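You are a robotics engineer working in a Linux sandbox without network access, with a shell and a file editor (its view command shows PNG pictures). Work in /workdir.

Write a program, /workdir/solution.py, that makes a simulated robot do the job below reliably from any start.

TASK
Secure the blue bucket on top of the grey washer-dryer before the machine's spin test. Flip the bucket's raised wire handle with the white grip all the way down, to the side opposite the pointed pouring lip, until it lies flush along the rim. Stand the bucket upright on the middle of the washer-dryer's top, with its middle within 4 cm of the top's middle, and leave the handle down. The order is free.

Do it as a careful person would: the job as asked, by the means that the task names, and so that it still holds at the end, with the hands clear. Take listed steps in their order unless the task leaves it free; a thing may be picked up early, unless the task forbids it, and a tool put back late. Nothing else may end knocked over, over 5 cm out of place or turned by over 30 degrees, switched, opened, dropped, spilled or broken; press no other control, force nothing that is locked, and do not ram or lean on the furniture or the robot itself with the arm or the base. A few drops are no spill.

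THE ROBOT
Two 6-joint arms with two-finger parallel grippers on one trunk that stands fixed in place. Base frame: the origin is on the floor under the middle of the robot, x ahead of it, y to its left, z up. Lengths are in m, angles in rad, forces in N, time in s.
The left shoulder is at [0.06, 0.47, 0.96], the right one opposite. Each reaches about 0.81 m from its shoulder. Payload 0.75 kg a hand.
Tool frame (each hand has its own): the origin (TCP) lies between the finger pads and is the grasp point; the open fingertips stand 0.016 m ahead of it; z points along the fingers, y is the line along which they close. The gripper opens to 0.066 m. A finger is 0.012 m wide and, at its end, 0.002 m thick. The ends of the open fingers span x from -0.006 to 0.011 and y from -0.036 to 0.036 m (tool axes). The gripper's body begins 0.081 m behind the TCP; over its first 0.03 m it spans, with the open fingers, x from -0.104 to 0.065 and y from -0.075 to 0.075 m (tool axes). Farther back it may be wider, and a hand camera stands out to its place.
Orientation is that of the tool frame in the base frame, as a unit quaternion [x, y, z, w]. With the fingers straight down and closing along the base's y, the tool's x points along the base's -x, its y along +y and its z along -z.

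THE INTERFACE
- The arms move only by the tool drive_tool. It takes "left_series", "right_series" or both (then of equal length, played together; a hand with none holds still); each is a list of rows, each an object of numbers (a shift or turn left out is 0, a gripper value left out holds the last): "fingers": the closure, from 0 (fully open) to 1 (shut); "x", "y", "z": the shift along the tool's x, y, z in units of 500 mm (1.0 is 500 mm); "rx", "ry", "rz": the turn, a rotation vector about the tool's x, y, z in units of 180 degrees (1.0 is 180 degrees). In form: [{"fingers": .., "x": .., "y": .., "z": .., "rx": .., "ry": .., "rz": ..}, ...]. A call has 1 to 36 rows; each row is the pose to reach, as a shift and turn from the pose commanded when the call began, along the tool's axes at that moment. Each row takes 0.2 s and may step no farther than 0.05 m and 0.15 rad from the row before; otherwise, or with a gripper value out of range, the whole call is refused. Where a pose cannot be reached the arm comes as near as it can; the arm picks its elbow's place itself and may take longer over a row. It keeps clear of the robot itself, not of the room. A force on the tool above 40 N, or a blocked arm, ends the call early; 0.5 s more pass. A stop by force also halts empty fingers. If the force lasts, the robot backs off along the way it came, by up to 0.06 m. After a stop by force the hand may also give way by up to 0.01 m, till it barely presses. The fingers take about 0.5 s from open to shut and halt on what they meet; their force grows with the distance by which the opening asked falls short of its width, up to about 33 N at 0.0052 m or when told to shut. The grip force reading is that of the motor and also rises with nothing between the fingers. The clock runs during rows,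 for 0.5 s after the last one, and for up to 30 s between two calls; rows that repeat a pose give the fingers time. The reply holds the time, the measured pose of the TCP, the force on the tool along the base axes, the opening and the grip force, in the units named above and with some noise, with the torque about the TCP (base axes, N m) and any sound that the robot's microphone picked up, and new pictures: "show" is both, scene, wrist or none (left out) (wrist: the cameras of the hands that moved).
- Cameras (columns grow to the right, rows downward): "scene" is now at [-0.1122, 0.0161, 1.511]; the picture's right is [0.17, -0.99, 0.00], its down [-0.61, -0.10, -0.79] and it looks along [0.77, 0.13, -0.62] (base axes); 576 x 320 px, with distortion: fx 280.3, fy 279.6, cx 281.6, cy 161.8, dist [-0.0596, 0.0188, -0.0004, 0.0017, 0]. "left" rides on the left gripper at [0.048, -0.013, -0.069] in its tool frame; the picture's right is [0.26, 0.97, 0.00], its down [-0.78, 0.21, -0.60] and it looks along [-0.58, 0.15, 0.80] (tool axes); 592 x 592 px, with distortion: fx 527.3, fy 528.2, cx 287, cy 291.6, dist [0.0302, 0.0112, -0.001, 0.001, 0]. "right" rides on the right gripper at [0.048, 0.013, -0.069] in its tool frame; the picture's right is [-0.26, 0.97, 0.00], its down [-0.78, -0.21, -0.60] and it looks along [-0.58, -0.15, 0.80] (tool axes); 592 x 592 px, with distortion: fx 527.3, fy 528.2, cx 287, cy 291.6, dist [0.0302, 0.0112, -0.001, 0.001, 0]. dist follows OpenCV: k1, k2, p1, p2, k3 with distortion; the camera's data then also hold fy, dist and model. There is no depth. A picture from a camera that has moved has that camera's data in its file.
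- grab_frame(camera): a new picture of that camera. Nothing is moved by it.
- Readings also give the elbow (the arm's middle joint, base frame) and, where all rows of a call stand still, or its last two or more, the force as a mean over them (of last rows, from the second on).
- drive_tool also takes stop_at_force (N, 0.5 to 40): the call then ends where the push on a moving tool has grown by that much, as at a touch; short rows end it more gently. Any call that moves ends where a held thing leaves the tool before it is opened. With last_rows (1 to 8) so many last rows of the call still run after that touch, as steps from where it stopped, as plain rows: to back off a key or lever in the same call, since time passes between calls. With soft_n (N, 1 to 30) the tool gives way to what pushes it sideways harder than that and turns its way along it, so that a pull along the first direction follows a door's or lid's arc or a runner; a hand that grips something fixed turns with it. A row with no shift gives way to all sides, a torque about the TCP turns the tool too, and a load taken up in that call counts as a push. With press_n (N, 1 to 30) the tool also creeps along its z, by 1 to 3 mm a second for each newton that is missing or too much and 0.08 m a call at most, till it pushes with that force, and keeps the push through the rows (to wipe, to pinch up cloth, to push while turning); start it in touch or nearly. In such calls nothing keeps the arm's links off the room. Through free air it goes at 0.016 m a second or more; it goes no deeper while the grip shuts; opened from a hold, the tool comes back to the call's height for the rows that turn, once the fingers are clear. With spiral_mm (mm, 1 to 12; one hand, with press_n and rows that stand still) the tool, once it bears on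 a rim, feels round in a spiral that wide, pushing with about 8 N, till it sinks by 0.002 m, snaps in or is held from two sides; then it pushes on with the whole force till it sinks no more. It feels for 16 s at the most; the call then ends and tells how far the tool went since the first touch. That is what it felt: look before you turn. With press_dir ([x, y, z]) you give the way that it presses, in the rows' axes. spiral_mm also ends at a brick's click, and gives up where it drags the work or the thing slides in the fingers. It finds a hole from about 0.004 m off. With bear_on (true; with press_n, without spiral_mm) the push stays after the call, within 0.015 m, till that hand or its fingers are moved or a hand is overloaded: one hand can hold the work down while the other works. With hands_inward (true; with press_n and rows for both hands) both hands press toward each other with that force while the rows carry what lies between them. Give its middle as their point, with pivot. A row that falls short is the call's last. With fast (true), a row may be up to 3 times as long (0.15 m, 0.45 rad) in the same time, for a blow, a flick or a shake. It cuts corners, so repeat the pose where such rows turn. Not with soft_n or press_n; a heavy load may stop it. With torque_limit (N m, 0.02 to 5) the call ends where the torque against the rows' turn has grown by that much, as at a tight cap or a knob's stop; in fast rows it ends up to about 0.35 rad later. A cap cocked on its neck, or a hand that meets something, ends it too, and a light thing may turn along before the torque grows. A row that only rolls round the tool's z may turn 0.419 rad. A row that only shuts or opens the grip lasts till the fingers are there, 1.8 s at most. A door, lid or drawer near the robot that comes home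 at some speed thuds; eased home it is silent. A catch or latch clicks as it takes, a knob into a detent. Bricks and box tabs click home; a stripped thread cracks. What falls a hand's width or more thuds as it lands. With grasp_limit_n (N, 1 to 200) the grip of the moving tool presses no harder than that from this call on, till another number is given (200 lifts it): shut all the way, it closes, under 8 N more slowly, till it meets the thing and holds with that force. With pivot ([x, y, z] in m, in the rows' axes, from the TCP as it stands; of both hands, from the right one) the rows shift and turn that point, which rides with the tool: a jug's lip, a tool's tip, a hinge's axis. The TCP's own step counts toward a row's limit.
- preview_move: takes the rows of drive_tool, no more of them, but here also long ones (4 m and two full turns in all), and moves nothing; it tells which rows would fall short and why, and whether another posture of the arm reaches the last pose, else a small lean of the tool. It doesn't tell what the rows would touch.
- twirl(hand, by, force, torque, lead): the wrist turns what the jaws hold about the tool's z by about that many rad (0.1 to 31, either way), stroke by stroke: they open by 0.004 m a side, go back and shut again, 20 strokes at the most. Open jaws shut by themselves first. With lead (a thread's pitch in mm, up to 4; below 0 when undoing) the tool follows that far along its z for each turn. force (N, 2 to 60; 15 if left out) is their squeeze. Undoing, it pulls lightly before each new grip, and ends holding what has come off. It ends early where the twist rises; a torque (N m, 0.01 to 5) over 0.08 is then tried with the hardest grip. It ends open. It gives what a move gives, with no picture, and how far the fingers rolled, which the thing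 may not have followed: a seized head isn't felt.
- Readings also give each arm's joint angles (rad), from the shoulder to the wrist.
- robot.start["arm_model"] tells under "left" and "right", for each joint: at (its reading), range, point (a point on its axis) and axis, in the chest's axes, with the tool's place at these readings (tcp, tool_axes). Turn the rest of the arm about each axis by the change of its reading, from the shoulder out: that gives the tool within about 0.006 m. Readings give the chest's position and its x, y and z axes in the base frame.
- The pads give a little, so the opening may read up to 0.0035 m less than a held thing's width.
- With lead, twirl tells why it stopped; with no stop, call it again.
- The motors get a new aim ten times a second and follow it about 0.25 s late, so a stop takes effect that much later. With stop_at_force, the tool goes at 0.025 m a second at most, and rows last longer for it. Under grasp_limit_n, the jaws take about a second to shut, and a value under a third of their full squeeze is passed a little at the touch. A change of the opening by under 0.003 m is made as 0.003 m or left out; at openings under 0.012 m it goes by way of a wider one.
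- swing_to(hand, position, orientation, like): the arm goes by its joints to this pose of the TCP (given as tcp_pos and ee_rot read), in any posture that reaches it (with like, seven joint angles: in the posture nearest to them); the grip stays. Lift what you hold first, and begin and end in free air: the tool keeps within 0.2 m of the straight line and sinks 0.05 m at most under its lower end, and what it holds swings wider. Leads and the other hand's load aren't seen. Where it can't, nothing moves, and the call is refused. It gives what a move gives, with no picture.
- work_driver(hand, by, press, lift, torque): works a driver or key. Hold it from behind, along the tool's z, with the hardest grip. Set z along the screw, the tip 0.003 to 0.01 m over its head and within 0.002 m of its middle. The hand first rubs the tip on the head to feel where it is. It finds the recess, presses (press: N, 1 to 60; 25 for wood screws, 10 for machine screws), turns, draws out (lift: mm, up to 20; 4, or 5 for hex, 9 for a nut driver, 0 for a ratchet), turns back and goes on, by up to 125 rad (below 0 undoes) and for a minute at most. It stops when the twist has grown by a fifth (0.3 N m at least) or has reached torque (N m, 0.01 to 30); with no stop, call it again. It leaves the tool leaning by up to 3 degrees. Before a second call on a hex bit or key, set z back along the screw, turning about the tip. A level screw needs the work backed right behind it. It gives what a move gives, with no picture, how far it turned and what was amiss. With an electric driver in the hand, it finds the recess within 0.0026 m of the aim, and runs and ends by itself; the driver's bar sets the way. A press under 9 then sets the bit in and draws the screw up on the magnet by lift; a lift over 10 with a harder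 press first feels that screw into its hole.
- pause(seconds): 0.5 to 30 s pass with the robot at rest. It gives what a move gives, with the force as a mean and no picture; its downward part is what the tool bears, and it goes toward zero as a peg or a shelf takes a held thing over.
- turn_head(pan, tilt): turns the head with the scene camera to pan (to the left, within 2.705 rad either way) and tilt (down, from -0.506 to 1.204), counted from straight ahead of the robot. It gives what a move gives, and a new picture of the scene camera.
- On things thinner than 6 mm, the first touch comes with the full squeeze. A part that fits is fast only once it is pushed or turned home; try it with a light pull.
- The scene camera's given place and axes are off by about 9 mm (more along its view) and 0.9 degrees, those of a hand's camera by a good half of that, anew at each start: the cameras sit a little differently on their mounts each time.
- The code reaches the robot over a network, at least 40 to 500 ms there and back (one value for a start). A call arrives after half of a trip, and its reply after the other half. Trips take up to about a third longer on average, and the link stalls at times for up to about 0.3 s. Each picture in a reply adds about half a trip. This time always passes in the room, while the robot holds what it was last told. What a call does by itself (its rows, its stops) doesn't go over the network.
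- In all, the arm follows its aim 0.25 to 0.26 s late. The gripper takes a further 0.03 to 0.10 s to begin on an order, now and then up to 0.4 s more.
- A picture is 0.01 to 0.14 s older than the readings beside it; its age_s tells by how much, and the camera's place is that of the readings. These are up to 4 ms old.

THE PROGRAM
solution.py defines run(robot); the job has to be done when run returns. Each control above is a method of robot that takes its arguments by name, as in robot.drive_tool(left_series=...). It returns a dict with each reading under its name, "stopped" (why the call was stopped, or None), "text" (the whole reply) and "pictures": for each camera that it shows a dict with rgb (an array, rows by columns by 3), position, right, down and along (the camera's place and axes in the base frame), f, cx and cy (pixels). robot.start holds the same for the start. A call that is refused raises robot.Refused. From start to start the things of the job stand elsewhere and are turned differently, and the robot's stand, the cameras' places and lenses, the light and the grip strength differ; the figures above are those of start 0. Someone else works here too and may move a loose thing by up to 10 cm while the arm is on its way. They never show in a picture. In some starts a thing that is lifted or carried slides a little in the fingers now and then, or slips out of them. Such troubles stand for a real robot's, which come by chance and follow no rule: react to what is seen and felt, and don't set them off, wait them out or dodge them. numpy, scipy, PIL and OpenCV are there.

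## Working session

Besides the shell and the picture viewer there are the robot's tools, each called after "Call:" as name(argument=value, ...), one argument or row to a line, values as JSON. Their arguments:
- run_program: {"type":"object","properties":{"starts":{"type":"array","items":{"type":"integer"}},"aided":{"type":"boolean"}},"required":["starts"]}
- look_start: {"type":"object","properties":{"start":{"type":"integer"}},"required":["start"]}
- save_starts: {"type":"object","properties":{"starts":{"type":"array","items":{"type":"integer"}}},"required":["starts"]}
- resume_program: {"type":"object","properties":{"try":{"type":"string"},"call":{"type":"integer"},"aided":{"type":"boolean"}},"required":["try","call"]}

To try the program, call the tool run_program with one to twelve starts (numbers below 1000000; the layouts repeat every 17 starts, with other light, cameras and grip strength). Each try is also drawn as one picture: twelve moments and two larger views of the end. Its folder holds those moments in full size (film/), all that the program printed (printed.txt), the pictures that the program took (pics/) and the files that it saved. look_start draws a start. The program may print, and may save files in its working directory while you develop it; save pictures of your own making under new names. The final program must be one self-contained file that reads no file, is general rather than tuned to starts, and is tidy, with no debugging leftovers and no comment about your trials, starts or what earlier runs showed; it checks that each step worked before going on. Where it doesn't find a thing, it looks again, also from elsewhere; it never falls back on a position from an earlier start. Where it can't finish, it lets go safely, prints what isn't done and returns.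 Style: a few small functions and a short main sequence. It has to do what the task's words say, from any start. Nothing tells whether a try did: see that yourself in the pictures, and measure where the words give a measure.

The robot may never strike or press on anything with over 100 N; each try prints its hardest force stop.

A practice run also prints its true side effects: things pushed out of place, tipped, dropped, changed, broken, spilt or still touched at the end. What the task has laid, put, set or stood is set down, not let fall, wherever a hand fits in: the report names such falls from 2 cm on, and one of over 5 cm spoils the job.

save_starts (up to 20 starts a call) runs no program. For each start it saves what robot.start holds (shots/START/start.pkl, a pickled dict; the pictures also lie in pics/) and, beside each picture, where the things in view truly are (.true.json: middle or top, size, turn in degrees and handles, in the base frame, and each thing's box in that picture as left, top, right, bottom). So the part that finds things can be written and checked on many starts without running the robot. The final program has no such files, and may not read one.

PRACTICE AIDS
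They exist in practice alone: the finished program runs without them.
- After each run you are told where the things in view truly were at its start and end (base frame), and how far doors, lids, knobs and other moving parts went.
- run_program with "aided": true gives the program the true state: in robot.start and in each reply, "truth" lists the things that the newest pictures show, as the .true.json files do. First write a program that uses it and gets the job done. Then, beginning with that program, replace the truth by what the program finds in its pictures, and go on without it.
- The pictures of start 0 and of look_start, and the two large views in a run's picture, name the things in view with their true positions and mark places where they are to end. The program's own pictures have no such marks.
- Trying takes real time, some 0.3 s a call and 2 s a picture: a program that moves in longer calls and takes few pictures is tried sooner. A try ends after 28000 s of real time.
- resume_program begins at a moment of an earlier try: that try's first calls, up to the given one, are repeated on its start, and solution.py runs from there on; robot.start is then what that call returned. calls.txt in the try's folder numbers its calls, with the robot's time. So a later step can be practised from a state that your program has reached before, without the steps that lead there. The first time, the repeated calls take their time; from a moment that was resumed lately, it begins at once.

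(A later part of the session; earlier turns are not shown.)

```bash
cd /workdir; cat > dev/base.py <<'EOF'
import numpy as np, cv2, pickle
from scipy.spatial.transform import Rotation as Rot
np.set_printoptions(precision=4, suppress=True, linewidth=200)
UP=np.array([0,0,1.0])
def unit(v): return np.asarray(v,float)/np.linalg.norm(v)
def heading(a): return np.array([np.cos(a),np.sin(a),0.0])
def frame(z,y):
    z=unit(z); y=unit(y-z*np.dot(y,z)); return Rot.from_matrix(np.column_stack([np.cross(y,z),y,z]))
def aim(az,pitch): return heading(az)*np.cos(pitch)-UP*np.sin(pitch)
class Arm:
    def __init__(s,robot,side):
        s.robot=robot;s.side=side;s.r=robot.start
        s.p,s.R=s.pos,s.rot
    @property
    def pos(s): return np.array(s.r[s.side+'_tcp_pos'])
    @property
    def rot(s): return Rot.from_quat(s.r[s.side+'_ee_rot'])
    def log(s,tag=''):
        r=s.r;k=s.side
        print(tag,'t',r['clock'],'pos',s.pos,'err',s.pos-s.p,'rerr',np.degrees((s.rot*s.R.inv()).as_rotvec()).round(1),'F',r[k+'_ft_force'],'w',r[k+'_grip_width'],'q',r[k+'_joint angles'],r['stopped'])
        for t in r.get('truth',[]) or []:
            if t['name']=='bucket': print('     bucket',t['centre'],t['yaw'],t['tilt'],t['foot_top_z'])
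            if t['name']=='bucket handle': print('     handle',t['handles'],t['now'])
        for l in r['text'].split('\n'):
            if 'sound' in l or 'heard' in l: print('     ',l)
    def swing(s,p,R,**kw):
        s.r=s.robot.swing_to(hand=s.side,position=[float(v) for v in p],orientation=[float(v) for v in R.as_quat()],**kw); s.p,s.R=np.array(p,float),R; s.log('swing')
    def path(s,poses,step=0.03,turn=0.1,fingers=None,hold=0,tag='',**kw):
        way=[];p0,R0=s.p,s.R
        for p,R in poses:
            p=np.array(p,float);rv=(R0.inv()*R).as_rotvec()
            n=max(1,int(np.ceil(max(np.linalg.norm(p-p0)/step,np.linalg.norm(rv)/turn))))
            way+=[(p0+(p-p0)*i/n,R0*Rot.from_rotvec(rv*i/n)) for i in range(1,n+1)]
            p0,R0=p,R
        way+=[way[-1]]*hold
        show=kw.pop('show',None)
        for i in range(0,len(way),36):
            rows=[]
            for p,R in way[i:i+36]:
                v=np.r_[s.R.inv().apply(p-s.p)/0.5,(s.R.inv()*R).as_rotvec()/np.pi]
                row=dict(zip(['x','y','z','rx','ry','rz'],map(float,v)))
                if fingers is not None: row['fingers']=fingers
                rows.append(row)
            k=dict(kw)
            if show and i+36>=len(way): k['show']=show
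            s.r=s.robot.drive_tool(**{s.side+'_series':rows},**k)
            s.p,s.R=p,R
        s.log(tag)
        return s.r
def truth(r,name):
    return [t for t in r['truth'] if t['name']==name][0]
EOF
cat > dev/e1.py <<'EOF'
def run(robot):
    L=Arm(robot,'left'); Rr=Arm(robot,'right')
    print(robot.start['truth'])
    h=truth(robot.start,'bucket handle'); g=np.array(h['handles'][0]); a=unit(h['axis'])
    # show the left gripper to the cameras
    z=aim(np.radians(-75),np.radians(15))
    L.swing([0.15,0.02,1.3],frame(z,np.cross(UP,z)))
    print(L.r['text'])
    robot.turn_head(pan=0.3,tilt=0.6)
    zr=aim(np.radians(80),np.radians(30))
    Rr.swing([0.15,-0.15,1.25],frame(zr,np.cross(UP,zr)))
    robot.grab_frame(camera='right')
    L.path([(L.p,frame(z,UP))],show='both'); print(L.r['text'])
    robot.grab_frame(camera='right')
    L.path([(L.p,frame(z,UP+np.cross(UP,z)))],show='scene')
    L.path([(L.p,frame(z,-UP+np.cross(UP,z)))],show='scene')
    Rr.swing([0.3,-0.3,1.2],frame(aim(np.radians(65),np.radians(45)),heading(np.radians(155))))
    robot.turn_head(pan=0.25,tilt=0.6)
    az=np.arctan2(g[1]-0.47,g[0]-0.06)
    z=aim(az,np.radians(20)); y=np.cross(z,a); y*=np.sign(y[2])
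    R=frame(z,y)
    L.swing(g-0.12*z,R)
    L.path([(g-0.08*z,R)],show='both',tag='pre')
    L.path([(g+0.005*z,R)],show='both',tag='in',step=0.015)
    robot.grab_frame(camera='right')
    L.path([(L.p,R)],fingers=1,hold=3,show='both',tag='shut')
    for i in range(5):
        L.path([(L.p+0.01*UP,R)],step=0.005,hold=2,show='scene',tag='lift')
    robot.grab_frame(camera='right')
    for i in range(5):
        L.path([(L.p-0.01*UP,R)],step=0.005,hold=2,show='scene',tag='lower')
    f=np.cross(a,UP); p0=L.p
    for th in [10,20,30]:
        t=np.radians(th)
        L.path([(p0+0.146*(f*np.sin(t)+UP*(np.cos(t)-1)),R)],step=0.005,hold=2,show='scene',tag='arc%d'%th,grasp_limit_n=3)
    L.path([(L.p,R)],fingers=0,hold=3,show='both',tag='open')
    robot.grab_frame(camera='right')
    L.path([(L.p-0.06*z,R)],show='both',tag='back')
EOF
cat dev/base.py dev/e1.py > solution.py
```

```text
(no output)
```

Call:
run_program(
  starts=[0],
  aided=true,
)

```text
start 0: the program ran to its end; ended at 53 s after 32 calls; force stops 0; side effects: bucket/bail is still touched; picture: runs/004_start0/film.png
truly, at the start (base frame, m): bucket handle middle [0.466, 0.072, 1.23], turned to 0.0 degrees (shut 93.0, open -93.0); bucket middle [0.466, 0.072, 0.984], turned -72.0 degrees; grey washer-dryer power button middle [0.337, 0.391, 0.817], slid to -0.0 (shut 0.0, open 0.002); masking tape strip middle [0.368, -0.478, 0.792], turned -90.0 degrees; grey washer-dryer program dial middle [0.327, 0.336, 0.797], turned to 45.0 degrees (shut 0.0, open 315.0); white washer soap drawer middle [0.423, -0.468, 0.77], slid to 0.0 (shut 0.0, open 0.17); masking tape strip middle [0.338, 0.221, 0.831], turned -90.0 degrees; white washer program dial middle [0.358, -0.669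, 0.777], turned to 108.0 degrees (shut 0.0, open 324.0)
truly, at the end (base frame, m): bucket handle middle [0.381, 0.039, 1.191], turned to 44.7 degrees (shut 93.0, open -93.0); bucket middle [0.471, 0.066, 0.984], turned -73.0 degrees; masking tape strip middle [0.338, 0.221, 0.831], turned -90.0 degrees; grey washer-dryer spin dial middle [0.33, 0.092, 0.796], turned to 30.0 degrees (shut -90.0, open 90.0); grey washer-dryer start button middle [0.337, 0.165, 0.784], slid to -0.0 (shut 0.0, open 0.002); masking tape strip middle [0.368, -0.478, 0.792], turned -90.0 degrees
truly, parts that move: bucket handle turns from 93 (shut) to -93 (open) degrees: 0 at the start, -0.8 to 47.3 on the way, 44.7 at the end; grey washer-dryer power button slides from 0 (shut) to 2 (open) mm: -0 at the start, -0 to -0 on the way, -0 at the end; grey washer-dryer program dial turns from 0 (shut) to 315 (open) degrees: 45 at the start, 45 to 45 on the way, 45 at the end; white washer soap drawer slides from 0 (shut) to 170 (open) mm: 0 at the start, 0 to 0 on the way, 0 at the end; white washer program dial turns from 0 (shut) to 324 (open) degrees: 108 at the start, 108 to 108 on the way, 108 at the end; grey washer-dryer spin dial turns from -90 (shut) to 90 (open) degrees: 30 at the start, 30 to 30 on the way, 30 at the end; grey washer-dryer start button slides from 0 (shut) to 2 (open) mm: -0 at the start, -0 to -0 on the way, -0 at the end; grey washer-dryer prewash button slides from 0 (shut) to 2 (open) mm: -0 at the start, -0 to -0 on the way, -0 at the end
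9, 0.069, 1.007] -73.0 1 [0.871, 1.142]
lower t 37.9 pos [0.4781 0.0611 1.2439] err [ 0.0087 -0.0076 -0.0274] rerr [ 2.4  2.2 -0. ] F [13.3, -13.3, 8.4] w 0.0144 q [0.775, 0.178, 0.0, 1.127, 0.0, 0.672, -0.993] None
     handle [[0.468, 0.061, 1.25]] 2.2
     bucket [0.469, 0.068, 0.992] -73.0 2 [0.855, 1.129]
lower t 39.5 pos [0.4774 0.0617 1.2387] err [ 0.008  -0.007  -0.0226] rerr [ 1.9  1.8 -0. ] F [15.5, -14.3, 12.9] w 0.0144 q [0.775, 0.162, 0.0, 1.176, -0.002, 0.625, -0.99] None
     handle [[0.467, 0.062, 1.245]] 2.2
     bucket [0.47, 0.068, 0.986] -73.0 1 [0.851, 1.122]
lower t 41.1 pos [0.4747 0.0645 1.2376] err [ 0.0053 -0.0042 -0.0137] rerr [1.1 1.2 0.1] F [13.2, -12.2, 14.0] w 0.0143 q [0.775, 0.14, 0.0, 1.222, -0.003, 0.585, -0.988] None
     handle [[0.464, 0.065, 1.244]] 2.3
     bucket [0.469, 0.068, 0.985] -72.0 0 [0.852, 1.119]
lower t 42.8 pos [0.473  0.0666 1.2368] err [ 0.0036 -0.0021 -0.0045] rerr [0.4 0.3 0.1] F [11.5, -11.4, 16.7] w 0.0143 q [0.775, 0.122, 0.0, 1.26, -0.003, 0.546, -0.988] None
     handle [[0.462, 0.067, 1.243]] 2.5
     bucket [0.468, 0.069, 0.984] -72.0 0 [0.852, 1.117]
arc10 t 45.0 pos [0.45   0.0585 1.231 ] err [ 0.0047 -0.0023 -0.0081] rerr [1.2 0.2 0.1] F [8.7, -6.8, 12.4] w 0.0146 q [0.833, 0.084, 0.0, 1.325, -0.119, 0.531, -0.88] None
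     handle [[0.437, 0.059, 1.239]] 13.0
     bucket [0.468, 0.069, 0.984] -72.0 0 [0.852, 1.117]
arc20 t 47.3 pos [0.4261 0.0481 1.2193] err [ 0.0042 -0.0051 -0.0132] rerr [ 2.1  0.4 -0.5] F [9.1, -11.6, 13.2] w 0.0138 q [0.895, 0.056, 0.0, 1.389, -0.227, 0.518, -0.771] None
     handle [[0.411, 0.048, 1.23]] 24.8
     bucket [0.469, 0.067, 0.984] -72.0 0 [0.852, 1.117]
arc30 t 49.5 pos [0.4054 0.0403 1.2049] err [ 0.0054 -0.0058 -0.0168] rerr [ 2.7  0.4 -0.5] F [10.0, -14.2, 11.5] w 0.0135 q [0.955, 0.033, 0.0, 1.463, -0.358, 0.497, -0.634] None
     handle [[0.39, 0.039, 1.216]] 35.5
     bucket [0.47, 0.067, 0.984] -71.0 0 [0.852, 1.117]
open t 51.4 pos [0.4051 0.0401 1.2028] err [ 0.0051 -0.006  -0.0189] rerr [1.7 1.3 0.1] F [7.6, -8.3, 0.9] w 0.0657 q [0.956, 0.031, 0.0, 1.473, -0.375, 0.487, -0.59] None
     handle [[0.371, 0.032, 1.196]] 47.3
     bucket [0.473, 0.066, 0.984] -72.0 0 [0.852, 1.117]
back t 52.8 pos [0.3666 0.0778 1.2269] err [ 0.0069 -0.0077 -0.0154] rerr [1.6 1.1 0.2] F [11.0, -13.6, 7.1] w 0.0657 q [0.988, -0.14, 0.0, 1.588, -0.396, 0.548, -0.571] None
     handle [[0.373, 0.036, 1.201]] 44.6
     bucket [0.471, 0.066, 0.984] -73.0 0 [0.852, 1.117]
```

```bash
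cd /workdir; cat runs/004_start0/printed.txt | cut -c1-330 | head -90; ls runs/004_start0 runs/004_start0/pics | tr '\n' ' '
```

```text
[{'name': 'bucket handle', 'centre': [0.466, 0.072, 1.23], 'handles': [[0.466, 0.072, 1.243]], 'moves': 'turns', 'axis': [0.31, -0.95, 0.0], 'pivot': [0.466, 0.072, 1.097], 'now': 0.0, 'shut_open': [93.0, -93.0]}, {'name': 'bucket', 'centre': [0.466, 0.072, 0.984], 'size': [0.28, 0.276, 0.265], 'yaw': -72.0, 'tilt': 0, 'foot_top
swing t 2.4 pos [0.1511 0.0202 1.2913] err [ 0.0011  0.0002 -0.0087] rerr [1.4 0.2 0.4] F [-1.0, 12.9, -10.2] w 0.066 q [1.419, -0.264, 0.0, 1.555, -0.208, 0.578, 0.204] None
     handle [[0.466, 0.072, 1.243]] 0.0
     bucket [0.466, 0.072, 0.984] -72.0 0 [0.852, 1.117]
clock: 2.4
left_tcp_pos: [0.1511, 0.0202, 1.2913]
left_ee_rot: [0.486, 0.636, -0.362, 0.477]
left_ft_force: [-1.0, 12.9, -10.2]
left_ft_torque: [0.39, 0.14, 0.04]
left_grip_width: 0.066
left_grip_force: 0.1
left_joint angles: [1.419, -0.264, 0.0, 1.555, -0.208, 0.578, 0.204]
left_elbow: [0.0569, 0.4901, 1.2651]
right_tcp_pos: [0.3005, -0.4702, 1.1585]
right_ee_rot: [-0.002, 1.0, -0.001, -0.003]
right_ft_force: [-0.8, 1.2, -1.8]
right_ft_torque: [-0.04, -0.31, -0.03]
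right_grip_width: 0.066
right_grip_force: 0.0
right_joint angles: [0.0, -0.335, 0.0, 1.583, -0.002, 1.901, -0.003]
right_elbow: [0.0168, -0.47, 1.2631]
chest position: [-0.0001, 0.0001, 0.96]
chest axes: [[1.0, 0.0, 0.0], [0.0, 1.0, 0.0], [0.0, 0.0, 1.0]]
head pan, tilt: [0.168, 0.668]
swing t 5.7 pos [ 0.154  -0.1464  1.2423] err [ 0.004   0.0036 -0.0077] rerr [-1.8  0.6 -0.5] F [3.8, 7.6, 10.9] w 0.066 q [1.185, -0.572, 0.0, 1.791, 0.22, 0.93, -0.237] None
     handle [[0.466, 0.072, 1.243]] 0.0
     bucket [0.466, 0.072, 0.984] -72.0 0 [0.852, 1.117]
 t 9.6 pos [0.1506 0.0192 1.2941] err [ 0.0006 -0.0008 -0.0059] rerr [0.7 0.2 0.3] F [-0.9, 4.6, -2.9] w 0.066 q [1.422, -0.26, 0.0, 1.55, -0.215, 0.571, -1.358] None
     handle [[0.466, 0.072, 1.243]] 0.0
     bucket [0.466, 0.072, 0.984] -72.0 0 [0.852, 1.117]
clock: 9.6
left_tcp_pos: [0.1506, 0.0192, 1.2941]
left_ee_rot: [0.79, 0.106, 0.08, 0.598]
left_ft_force: [-0.9, 4.6, -2.9]
left_ft_torque: [0.06, -0.03, 0.02]
left_grip_width: 0.066
left_grip_force: 0.1
left_joint angles: [1.422, -0.26, 0.0, 1.55, -0.215, 0.571, -1.358]
left_elbow: [0.0569, 0.4901, 1.2651]
right_tcp_pos: [0.153, -0.1459, 1.2421]
right_ee_rot: [-0.559, 0.67, 0.314, 0.373]
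right_ft_force: [3.4, 7.1, 7.5]
right_ft_torque: [-0.37, 0.01, 0.0]
right_grip_width: 0.066
right_grip_force: 0.1
right_joint angles: [1.187, -0.574, 0.0, 1.796, 0.223, 0.923, -0.243]
right_elbow: [0.018, -0.575, 1.244]
left joints allow a turn about the tool's z of: [1.571, -4.363]
chest position: [-0.0001, 0.0001, 0.96]
chest axes: [[1.0, 0.0, 0.0], [0.0, 1.0, 0.0], [0.0, 0.0, 1.0]]
head pan, tilt: [0.298, 0.602]
 t 12.1 pos [0.1507 0.0191 1.2941] err [ 0.0007 -0.0009 -0.0059] rerr [ 0.9 -0.2  0. ] F [1.1, 6.0, -5.8] w 0.066 q [1.419, -0.26, 0.0, 1.55, -0.206, 0.571, -0.59] None
     handle [[0.466, 0.072, 1.243]] 0.0
     bucket [0.466, 0.072, 0.984] -72.0 0 [0.852, 1.117]
 t 15.9 pos [0.1506 0.0189 1.2941] err [ 0.0006 -0.0011 -0.0059] rerr [ 0.9 -0.   0.2] F [0.3, 6.8, -7.1] w 0.066 q [1.419, -0.26, 0.0, 1.548, -0.202, 0.571, 0.983] None
     handle [[0.466, 0.072, 1.243]] 0.0
     bucket [0.466, 0.072, 0.984] -72.0 0 [0.852, 1.117]
swing t 17.8 pos [ 0.2994 -0.3005  1.1951] err [-0.0006 -0.0005 -0.0049] rerr [-0.5  0.4  0. ] F [-8.2, 0.8, -11.2] w 0.066 q [0.232, -0.532, 0.0, 1.801, 0.597, 1.37, -0.871] None
     handle [[0.466, 0.072, 1.243]] 0.0
     bucket [0.466, 0.072, 0.984] -72.0 0 [0.852, 1.117]
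swing t 21.2 pos [0.385  0.1498 1.2771] err [-0.0005 -0.0011 -0.0069] rerr [ 0.6  0.7 -0.2] F [-8.3, 6.7, -9.0] w 0.066 q [0.777, -0.257, 0.0, 1.546, 0.002, 0.646, -0.991] None
     handle [[0.466, 0.072, 1.243]] 0.0
     bucket [0.466, 0.072, 0.984] -72.0 0 [0.852, 1.117]
pre t 22.2 pos [0.4123 0.1246 1.2607] err [-0.     -0.     -0.0097] rerr [ 0.9  1.  -0.1] F [-9.4, 11.1, -11.4] w 0.066 q [0.775, -0.147, 0.0, 1.487, 0.003, 0.602, -0.995] None
     handle [[0.466, 0.072, 1.243]] 0.0
     bucket [0.466, 0.072, 0.984] -72.0 0 [0.852, 1.117]
in t 24.1 pos [0.4691 0.0705 1.2313] err [-0.0003  0.0018 -0.01  ] rerr [ 0.9  1.1 -0.1] F [-13.1, 14.2, -9.8] w 0.066 q [0.771, 0.105, 0.0, 1.292, 0.009, 0.548, -0.998] None
     handle [[0.467, 0.072, 1.243]] -0.5
     bucket [0.466, 0.072, 0.985] -72.0 0 [0.852, 1.117]
shut t 26.2 pos [0.4702 0.0695 1.2368] err [ 0.0008  0.0008 -0.0045] rerr [ 0.4  0.5 -0. ] F [-3.8, 4.8, 1.5] w 0.0144 q [0.773, 0.108, 0.0, 1.276, 0.002, 0.546, -0.99] None
     handle [[0.459, 0.07, 1.243]] 2.7
     bucket [0.466, 0.072, 0.985] -72.0 0 [0.852, 1.117]
lift t 27.9 pos [0.4717 0.0684 1.2372] err [ 0.0023 -0.0003 -0.0141] rerr [1.3 1.2 0.1] F [-13.3, 14.5, -16.4] w 0.0144 q [0.773, 0.122, 0.0, 1.244, -0.002, 0.583, -0.991] None
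     handle [[0.461, 0.069, 1.243]] 2.3
     bucket [0.467, 0.071, 0.985] -73.0 0 [0.852, 1.118]
lift t 29.5 pos [0.4726 0.0671 1.2437] err [ 0.0032 -0.0016 -0.0176] rerr [1.5 1.5 0. ] F [-14.8, 15.9, -19.1] w 0.0144 q [0.773, 0.138, 0.0, 1.199, 0.0, 0.621, -0.991] None
     handle [[0.462, 0.067, 1.25]] 2.3
     bucket [0.467, 0.071, 0.991] -73.0 0 [0.858, 1.125]
lift t 31.1 pos [0.4726 0.0669 1.254 ] err [ 0.0032 -0.0018 -0.0173] rerr [ 1.7  1.4 -0.1] F [-15.4, 14.9, -19.9] w 0.0144 q [0.773, 0.147, 0.0, 1.15, 0.0, 0.66, -0.993] None
     handle [[0.462, 0.067, 1.26]] 2.3
     bucket [0.467, 0.071, 1.002] -73.0 0 [0.868, 1.135]
lift t 32.8 pos [0.4729 0.066  1.2641] err [ 0.0035 -0.0027 -0.0172] rerr [ 1.6  1.4 -0. ] F [-16.3, 15.2, -20.8] w 0.0144 q [0.775, 0.162, 0.0, 1.094, 0.0, 0.7, -0.993] None
     handle [[0.463, 0.067, 1.27]] 2.3
     bucket [0.468, 0.07, 1.012] -73.0 0 [0.878, 1.145]
lift t 34.4 pos [0.4731 0.0658 1.2743] err [ 0.0037 -0.0029 -0.017 ] rerr [ 1.6  1.4 -0. ] F [-16.4, 16.4, -21.4] w 0.0144 q [0.775, 0.178, 0.0, 1.037, 0.002, 0.744, -0.995] None
     handle [[0.463, 0.066, 1.28]] 2.3
     bucket [0.468, 0.07, 1.022] -73.0 0 [0.888, 1.156]
lower t 36.2 pos [0.4758 0.0633 1.2593] err [ 0.0064 -0.0054 -0.022 ] rerr [ 1.9  1.8 -0. ] F [9.5, -8.4, 7.9] w 0.0144 q [0.775, 0.178, 0.0, 1.082, 0.0, 0.707, -0.993] None
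     handle [[0.466, 0.063, 1.265]] 2.3
     bucket [0.469, 0.069, 1.007] -73.0 1 [0.871, 1.142]
runs/004_start0: calls.txt film film.png pics printed.txt solution.py  runs/004_start0/pics: 000_left.json 000_left.png 000_right.json 000_right.png 000_scene.json 000_scene.png 002_scene.json 002_scene.png 004_right.json 004_right.png 005_left.json 005_left.png 005_scene.json 005_scene.png 006_right.json 006_right.png 007_scene.json 007_scene.png 008_scene.json 008_scene.png 010_scene.json 010_scene.png 012_left.json 012_left.png 012_scene.json 012_scene.png 013_left.json 013_left.png 013_scene.json 013_scene.png 014_right.json 014_right.png 015_left.json 015_left.png 015_scene.json 015_scene.png 016_scene.json 016_scene.png 017_scene.json 017_scene.png 018_scene.json 018_scene.png 019_scene.json 019_scene.png 020_scene.json 020_scene.png 021_right.json 021_right.png 022_scene.json 022_scene.png 023_scene.json 023_scene.png 024_scene.json 024_scene.png 025_scene.json 025_scene.png 026_scene.json 026_scene.png 027_scene.json 027_scene.png 028_scene.json 028_scene.png 029_scene.json 029_scene.png 030_left.json 030_left.png 030_scene.json 030_scene.png 031_right.json 031_right.png 032_left.json 032_left.png 032_scene.json 032_scene.png 
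```

View /workdir/runs/004_start0/film.png

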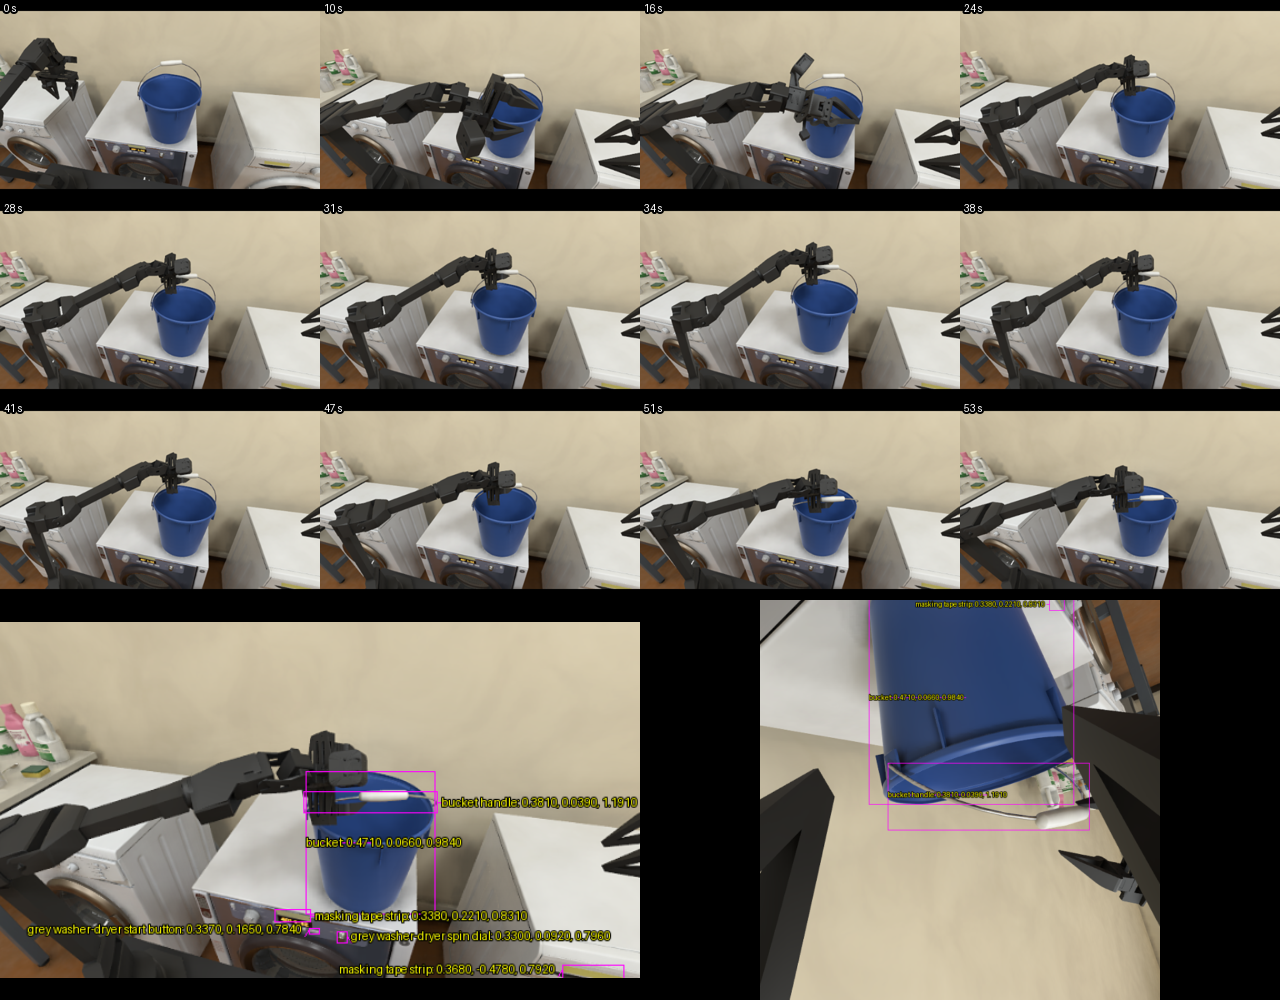

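```bash
cd /workdir; cat > dev/mont.py <<'EOF'
import sys,cv2,numpy as np
out=sys.argv[1];cols=int(sys.argv[2]);w=int(sys.argv[3]);fs=sys.argv[4:]
ims=[]
for f in fs:
    im=cv2.imread(f);im=cv2.resize(im,(w,im.shape[0]*w//im.shape[1]),interpolation=cv2.INTER_AREA if w<im.shape[1] else cv2.INTER_CUBIC)
    im=(255*(im/255.)**0.75).astype(np.uint8)
    cv2.putText(im,f.split('/')[-1][:-4] if len(set(x.split('/')[1] for x in fs))==1 else f.split('/')[1]+' '+f.split('/')[-1][:-4],(3,14),0,0.5,(0,0,255),1);ims.append(im)
rows=[]
for i in range(0,len(ims),cols):
    r=ims[i:i+cols];h=max(a.shape[0] for a in r)
    r=[np.pad(a,((0,h-a.shape[0]),(0,0),(0,0))) for a in r]+[np.zeros((h,w,3),np.uint8)]*(cols-len(r))
    rows.append(np.hstack(r))
cv2.imwrite(out,np.vstack(rows))
EOF
P=runs/004_start0/pics; python3 dev/mont.py dev/m0.png 3 520 $P/002_scene.png $P/005_scene.png $P/008_scene.png $P/004_right.png $P/006_right.png $P/014_right.png $P/012_left.png $P/013_left.png $P/015_left.png
```

```text
(no output)
```

View /workdir/dev/m0.png

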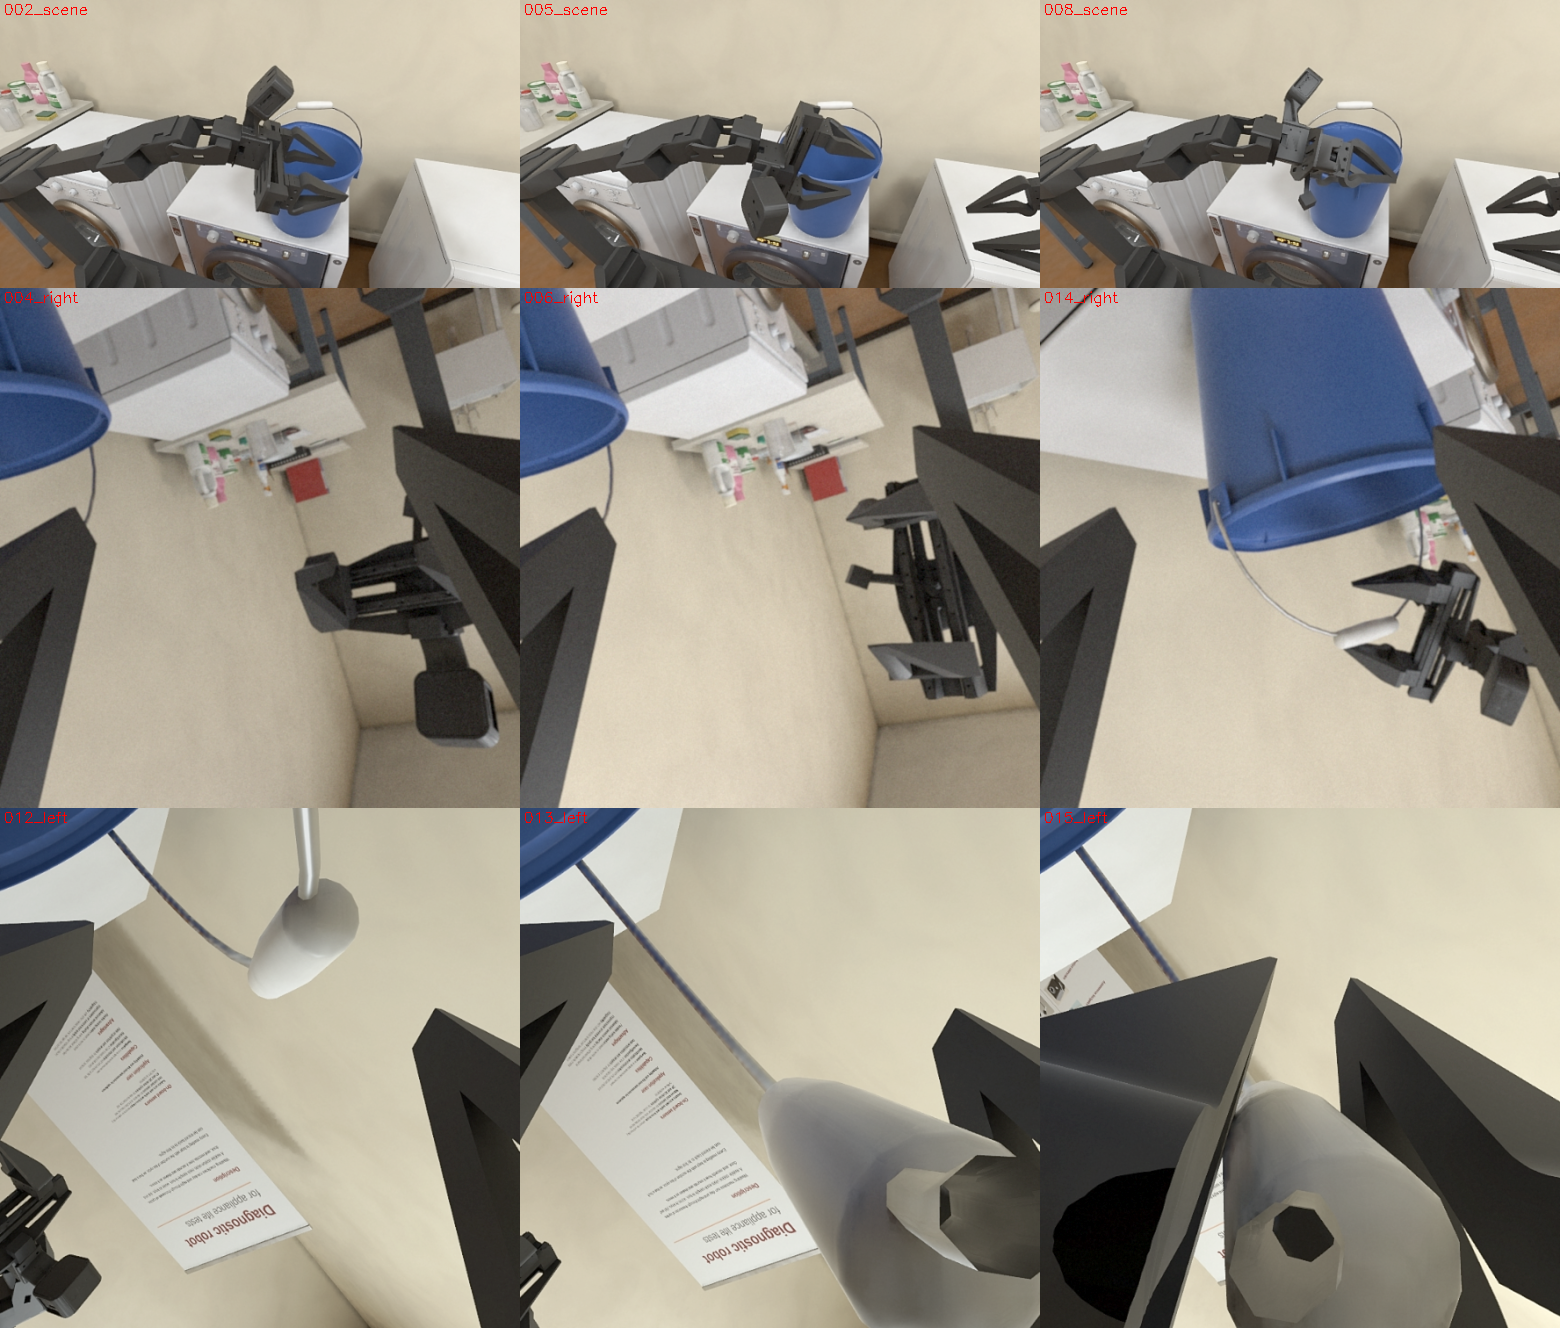

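```bash
cd /workdir; cat > dev/e2.py <<'EOF'
def run(robot):
    L=Arm(robot,'left')
    h=truth(robot.start,'bucket handle'); g=np.array(h['handles'][0]); a=unit(h['axis']); f=np.cross(a,UP)
    az=np.arctan2(g[1]-0.47,g[0]-0.06)
    z=aim(az-0.8,np.radians(20))
    R=frame(z,UP)
    L.swing(g-0.1*z,R)
    L.path([(L.p,R)],fingers=1,hold=3)
    L.path([(g-0.04*f+0.008*UP,R)],show='scene')
    for i in range(12):
        L.path([(L.p+0.008*f-0.001*UP,R)],step=0.002,hold=2,show='scene',tag='push')
    L.path([(L.p-0.15*z,R)],show='scene')
    print(L.r['text'])
    print(robot.preview_move(left_series=[dict(z=0.1),dict(z=0.9)]))
    print({k:v for k,v in robot.grab_frame(camera='scene').items() if k not in('pictures','truth')})
EOF
cat dev/base.py dev/e2.py > solution.py
```

```text
(no output)
```

Call:
run_program(
  starts=[16],
  aided=true,
)

```text
start 16: the program ran to its end; ended at 34 s after 18 calls; force stops 0; side effects: none; picture: runs/005_start16/film.png
truly, at the start (base frame, m): bucket handle middle [0.473, 0.072, 1.23], turned to 0.0 degrees (shut 93.0, open -93.0); bucket middle [0.473, 0.072, 0.984], turned -33.0 degrees; masking tape strip middle [0.318, -0.528, 0.792], turned -90.0 degrees; white washer soap drawer middle [0.373, -0.518, 0.77], slid to 0.0 (shut 0.0, open 0.17); grey washer-dryer program dial middle [0.277, 0.286, 0.797], turned to 45.0 degrees (shut 0.0, open 315.0); masking tape strip middle [0.288, 0.171, 0.831], turned -90.0 degrees
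truly, at the end (base frame, m): bucket handle middle [0.4, -0.039, 1.09], turned to 93.0 degrees (shut 93.0, open -93.0); bucket middle [0.473, 0.072, 0.984], turned -33.0 degrees; masking tape strip middle [0.318, -0.528, 0.792], turned -90.0 degrees; white washer soap drawer middle [0.373, -0.518, 0.77], slid to 0.0 (shut 0.0, open 0.17)
truly, parts that move: bucket handle turns from 93 (shut) to -93 (open) degrees: 0 at the start, 0 to 93 on the way, 93 at the end; white washer soap drawer slides from 0 (shut) to 170 (open) mm: 0 at the start, 0 to 0 on the way, 0 at the end; grey washer-dryer program dial turns from 0 (shut) to 315 (open) degrees: 45 at the start, 45 to 45 on the way, 45 at the end
89]] 93.0
     bucket [0.473, 0.072, 0.984] -33.0 0 [0.852, 1.117]
push t 31.2 pos [0.4528 0.0203 1.2124] err [ 0.0105 -0.0048 -0.0266] rerr [ 1.7  2.  -0.1] F [24.3, -13.5, 11.5] w 0.0 q [0.59, 0.463, 0.0, 0.826, 1.004, 1.176, -2.592] None
     handle [[0.393, -0.05, 1.089]] 93.0
     bucket [0.473, 0.072, 0.984] -33.0 0 [0.852, 1.117]
 t 33.2 pos [0.4543 0.1614 1.2686] err [ 0.0125 -0.0047 -0.0217] rerr [1.2 2.3 0.1] F [8.4, -3.7, -0.3] w 0.0 q [0.3, 0.257, 0.0, 0.955, 1.121, 1.447, -2.656] None
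     handle [[0.393, -0.05, 1.089]] 93.0
     bucket [0.473, 0.072, 0.984] -33.0 0 [0.852, 1.117]
clock: 33.2
left_tcp_pos: [0.4543, 0.1614, 1.2686]
left_ee_rot: [0.825, 0.014, -0.015, 0.565]
left_ft_force: [8.4, -3.7, -0.3]
left_ft_torque: [0.01, -0.11, 0.32]
left_grip_width: 0.0
left_grip_force: 25.5
left_joint angles: [0.3, 0.257, 0.0, 0.955, 1.121, 1.447, -2.656]
left_elbow: [0.1881, 0.4309, 1.235]
right_tcp_pos: [0.3003, -0.4707, 1.1585]
right_ee_rot: [0.003, 1.0, 0.0, -0.004]
right_ft_force: [0.3, -0.2, 0.6]
right_ft_torque: [-0.01, -0.01, 0.0]
right_grip_width: 0.066
right_grip_force: 0.2
right_joint angles: [-0.003, -0.335, 0.0, 1.581, 0.0, 1.902, 0.002]
right_elbow: [0.018, -0.4699, 1.263]
left joints allow a turn about the tool's z of: [0.349, -5.585]
chest position: [-0.0, 0.0001, 0.9601]
chest axes: [[1.0, 0.0, 0.0], [0.0, 1.0, 0.0], [0.0, 0.0, 1.0]]
head pan, tilt: [0.206, 0.609]
{'stopped': None, 'text': 'left hand would fall short: row 2 (row 2: the arm is stretched; short by 0.191 m and 0.0 rad; no clear posture reaches the last pose from here)', 'left hand would fall short': 'row 2 (row 2: the arm is stretched; short by 0.191 m and 0.0 rad; no clear posture reaches the last pose from here)', 'truth': [{'name': 'bucket handle', 'centre': [0.4, -0.039, 1.09], 'handles': [[0.393, -0.05, 1.089]], 'moves': 'turns', 'axis': [0.84, -0.55, 0.0], 'pivot': [0.473, 0.072, 1.097], 'now': 93.0, 'shut_open': [93.0, -93.0]}, {'name': 'bucket', 'centre': [0.473, 0.072, 0.984], 'size': [0.28, 0.276, 0.265], 'yaw': -33.0, 'tilt': 0, 'foot_top_z': [0.852, 1.117]}, {'name': 'masking tape strip', 'centre': [0.318, -0.528, 0.792], 'size': [0.118, 0.025, 0.001], 'yaw': -90.0, 'tilt': 90, 'foot_top_z': [0.78, 0.805]}, {'name': 'white washer soap drawer', 'centre': [0.373, -0.518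, 0.77], 'handles': [[0.319, -0.529, 0.778]], 'moves': 'slides', 'axis': [-1.0, 0.0, 0.0], 'now': 0.0, 'shut_open': [0.0, 0.17]}], 'pictures': {}}
{'stopped': None, 'text': 'taken', 'taken': ''}
```

```bash
cd /workdir; d=$(ls -d runs/*_start16 | tail -1); echo $d; cat $d/printed.txt | grep -v '^right\|^left\|^chest' | cut -c1-100 | head -60; tail -2 $d/printed.txt | cut -c1-900
```

```text
runs/005_start16
swing t 2.8 pos [0.4743 0.1669 1.2687] err [ 0.0017  0.0009 -0.0085] rerr [1.  1.  0.2] F [-17.4, 5.
     handle [[0.473, 0.072, 1.243]] 0.0
     bucket [0.473, 0.072, 0.984] -33.0 0 [0.852, 1.117]
 t 4.6 pos [0.4744 0.1664 1.2691] err [ 0.0018  0.0004 -0.0081] rerr [ 0.7  1.  -0.1] F [-13.9, 5.0,
     handle [[0.473, 0.072, 1.243]] 0.0
     bucket [0.473, 0.072, 0.984] -33.0 0 [0.852, 1.117]
 t 5.9 pos [0.496  0.1057 1.243 ] err [ 0.0011  0.0002 -0.008 ] rerr [ 0.6  0.9 -0.1] F [-22.0, 10.2
     handle [[0.473, 0.072, 1.243]] 0.0
     bucket [0.473, 0.072, 0.984] -33.0 0 [0.852, 1.117]
push t 8.1 pos [0.4948 0.0978 1.2403] err [ 0.0043 -0.001  -0.0097] rerr [ 0.6  1.1 -0.1] F [10.8, -
     handle [[0.473, 0.072, 1.243]] 0.0
     bucket [0.473, 0.072, 0.984] -33.0 0 [0.852, 1.117]
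push t 10.2 pos [0.4946 0.0909 1.23  ] err [ 0.0085 -0.0012 -0.019 ] rerr [ 1.   1.9 -0. ] F [19.7, 
     handle [[0.473, 0.072, 1.243]] 0.0
     bucket [0.473, 0.072, 0.984] -33.0 0 [0.852, 1.117]
push t 12.3 pos [0.4922 0.0821 1.2238] err [ 0.0104 -0.0033 -0.0242] rerr [1.2 2.5 0.1] F [25.7, -10
     handle [[0.473, 0.072, 1.243]] 0.0
     bucket [0.473, 0.072, 0.984] -33.0 0 [0.852, 1.117]
push t 14.4 pos [0.4887 0.075  1.2211] err [ 0.0113 -0.0037 -0.0259] rerr [ 1.3  2.4 -0.1] F [26.1, 
     handle [[0.473, 0.072, 1.243]] 0.0
     bucket [0.473, 0.072, 0.984] -33.0 0 [0.852, 1.117]
push t 16.5 pos [0.4846 0.0676 1.2206] err [ 0.0116 -0.0044 -0.0254] rerr [ 1.3  2.2 -0.1] F [26.1, 
     handle [[0.47, 0.067, 1.243]] 2.3
     bucket [0.473, 0.072, 0.984] -33.0 0 [0.852, 1.117]
push t 18.6 pos [0.48   0.0614 1.2192] err [ 0.0114 -0.0039 -0.0258] rerr [ 1.4  2.3 -0.1] F [26.1, 
     handle [[0.466, 0.061, 1.242]] 5.4
     bucket [0.473, 0.072, 0.984] -33.0 0 [0.852, 1.117]
push t 20.7 pos [0.4747 0.0547 1.2171] err [ 0.0105 -0.0039 -0.0269] rerr [ 1.4  2.4 -0.1] F [25.4, 
     handle [[0.461, 0.054, 1.241]] 8.4
     bucket [0.473, 0.072, 0.984] -33.0 0 [0.852, 1.117]
push t 22.8 pos [0.4709 0.0477 1.2167] err [ 0.011  -0.0042 -0.0263] rerr [ 1.4  2.  -0.2] F [25.4, 
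     handle [[0.393, -0.05, 1.089]] 93.0
     bucket [0.473, 0.072, 0.984] -33.0 0 [0.852, 1.117]
push t 24.9 pos [0.4657 0.0404 1.2152] err [ 0.0102 -0.0048 -0.0268] rerr [ 1.6  2.  -0.2] F [20.2, 
     handle [[0.393, -0.05, 1.089]] 93.0
     bucket [0.473, 0.072, 0.984] -33.0 0 [0.852, 1.117]
push t 27.1 pos [0.4622 0.0337 1.2139] err [ 0.0111 -0.0048 -0.0271] rerr [ 1.6  2.1 -0.3] F [17.2, 
     handle [[0.393, -0.05, 1.089]] 93.0
     bucket [0.473, 0.072, 0.984] -33.0 0 [0.852, 1.117]
push t 29.1 pos [0.4568 0.0273 1.2127] err [ 0.0101 -0.0045 -0.0273] rerr [ 1.7  2.  -0.2] F [20.0, 
     handle [[0.393, -0.05, 1.089]] 93.0
     bucket [0.473, 0.072, 0.984] -33.0 0 [0.852, 1.117]
push t 31.2 pos [0.4528 0.0203 1.2124] err [ 0.0105 -0.0048 -0.0266] rerr [ 1.7  2.  -0.1] F [24.3, 
     handle [[0.393, -0.05, 1.089]] 93.0
     bucket [0.473, 0.072, 0.984] -33.0 0 [0.852, 1.117]
 t 33.2 pos [0.4543 0.1614 1.2686] err [ 0.0125 -0.0047 -0.0217] rerr [1.2 2.3 0.1] F [8.4, -3.7, -0
     handle [[0.393, -0.05, 1.089]] 93.0
     bucket [0.473, 0.072, 0.984] -33.0 0 [0.852, 1.117]
clock: 33.2
head pan, tilt: [0.206, 0.609]
{'stopped': None, 'text': 'left hand would fall short: row 2 (row 2: the arm is stretched; short by 
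{'stopped': None, 'text': 'taken', 'taken': ''}
{'stopped': None, 'text': 'left hand would fall short: row 2 (row 2: the arm is stretched; short by 0.191 m and 0.0 rad; no clear posture reaches the last pose from here)', 'left hand would fall short': 'row 2 (row 2: the arm is stretched; short by 0.191 m and 0.0 rad; no clear posture reaches the last pose from here)', 'truth': [{'name': 'bucket handle', 'centre': [0.4, -0.039, 1.09], 'handles': [[0.393, -0.05, 1.089]], 'moves': 'turns', 'axis': [0.84, -0.55, 0.0], 'pivot': [0.473, 0.072, 1.097], 'now': 93.0, 'shut_open': [93.0, -93.0]}, {'name': 'bucket', 'centre': [0.473, 0.072, 0.984], 'size': [0.28, 0.276, 0.265], 'yaw': -33.0, 'tilt': 0, 'foot_top_z': [0.852, 1.117]}, {'name': 'masking tape strip', 'centre': [0.318, -0.528, 0.792], 'size': [0.118, 0.025, 0.001], 'yaw': -90.0, 'tilt': 90, 'foot_top_z': [0.78, 0.805]}, {'name': 'white washer soap drawer', 'centre': [0.373, -0.518, 0.
{'stopped': None, 'text': 'taken', 'taken': ''}
```

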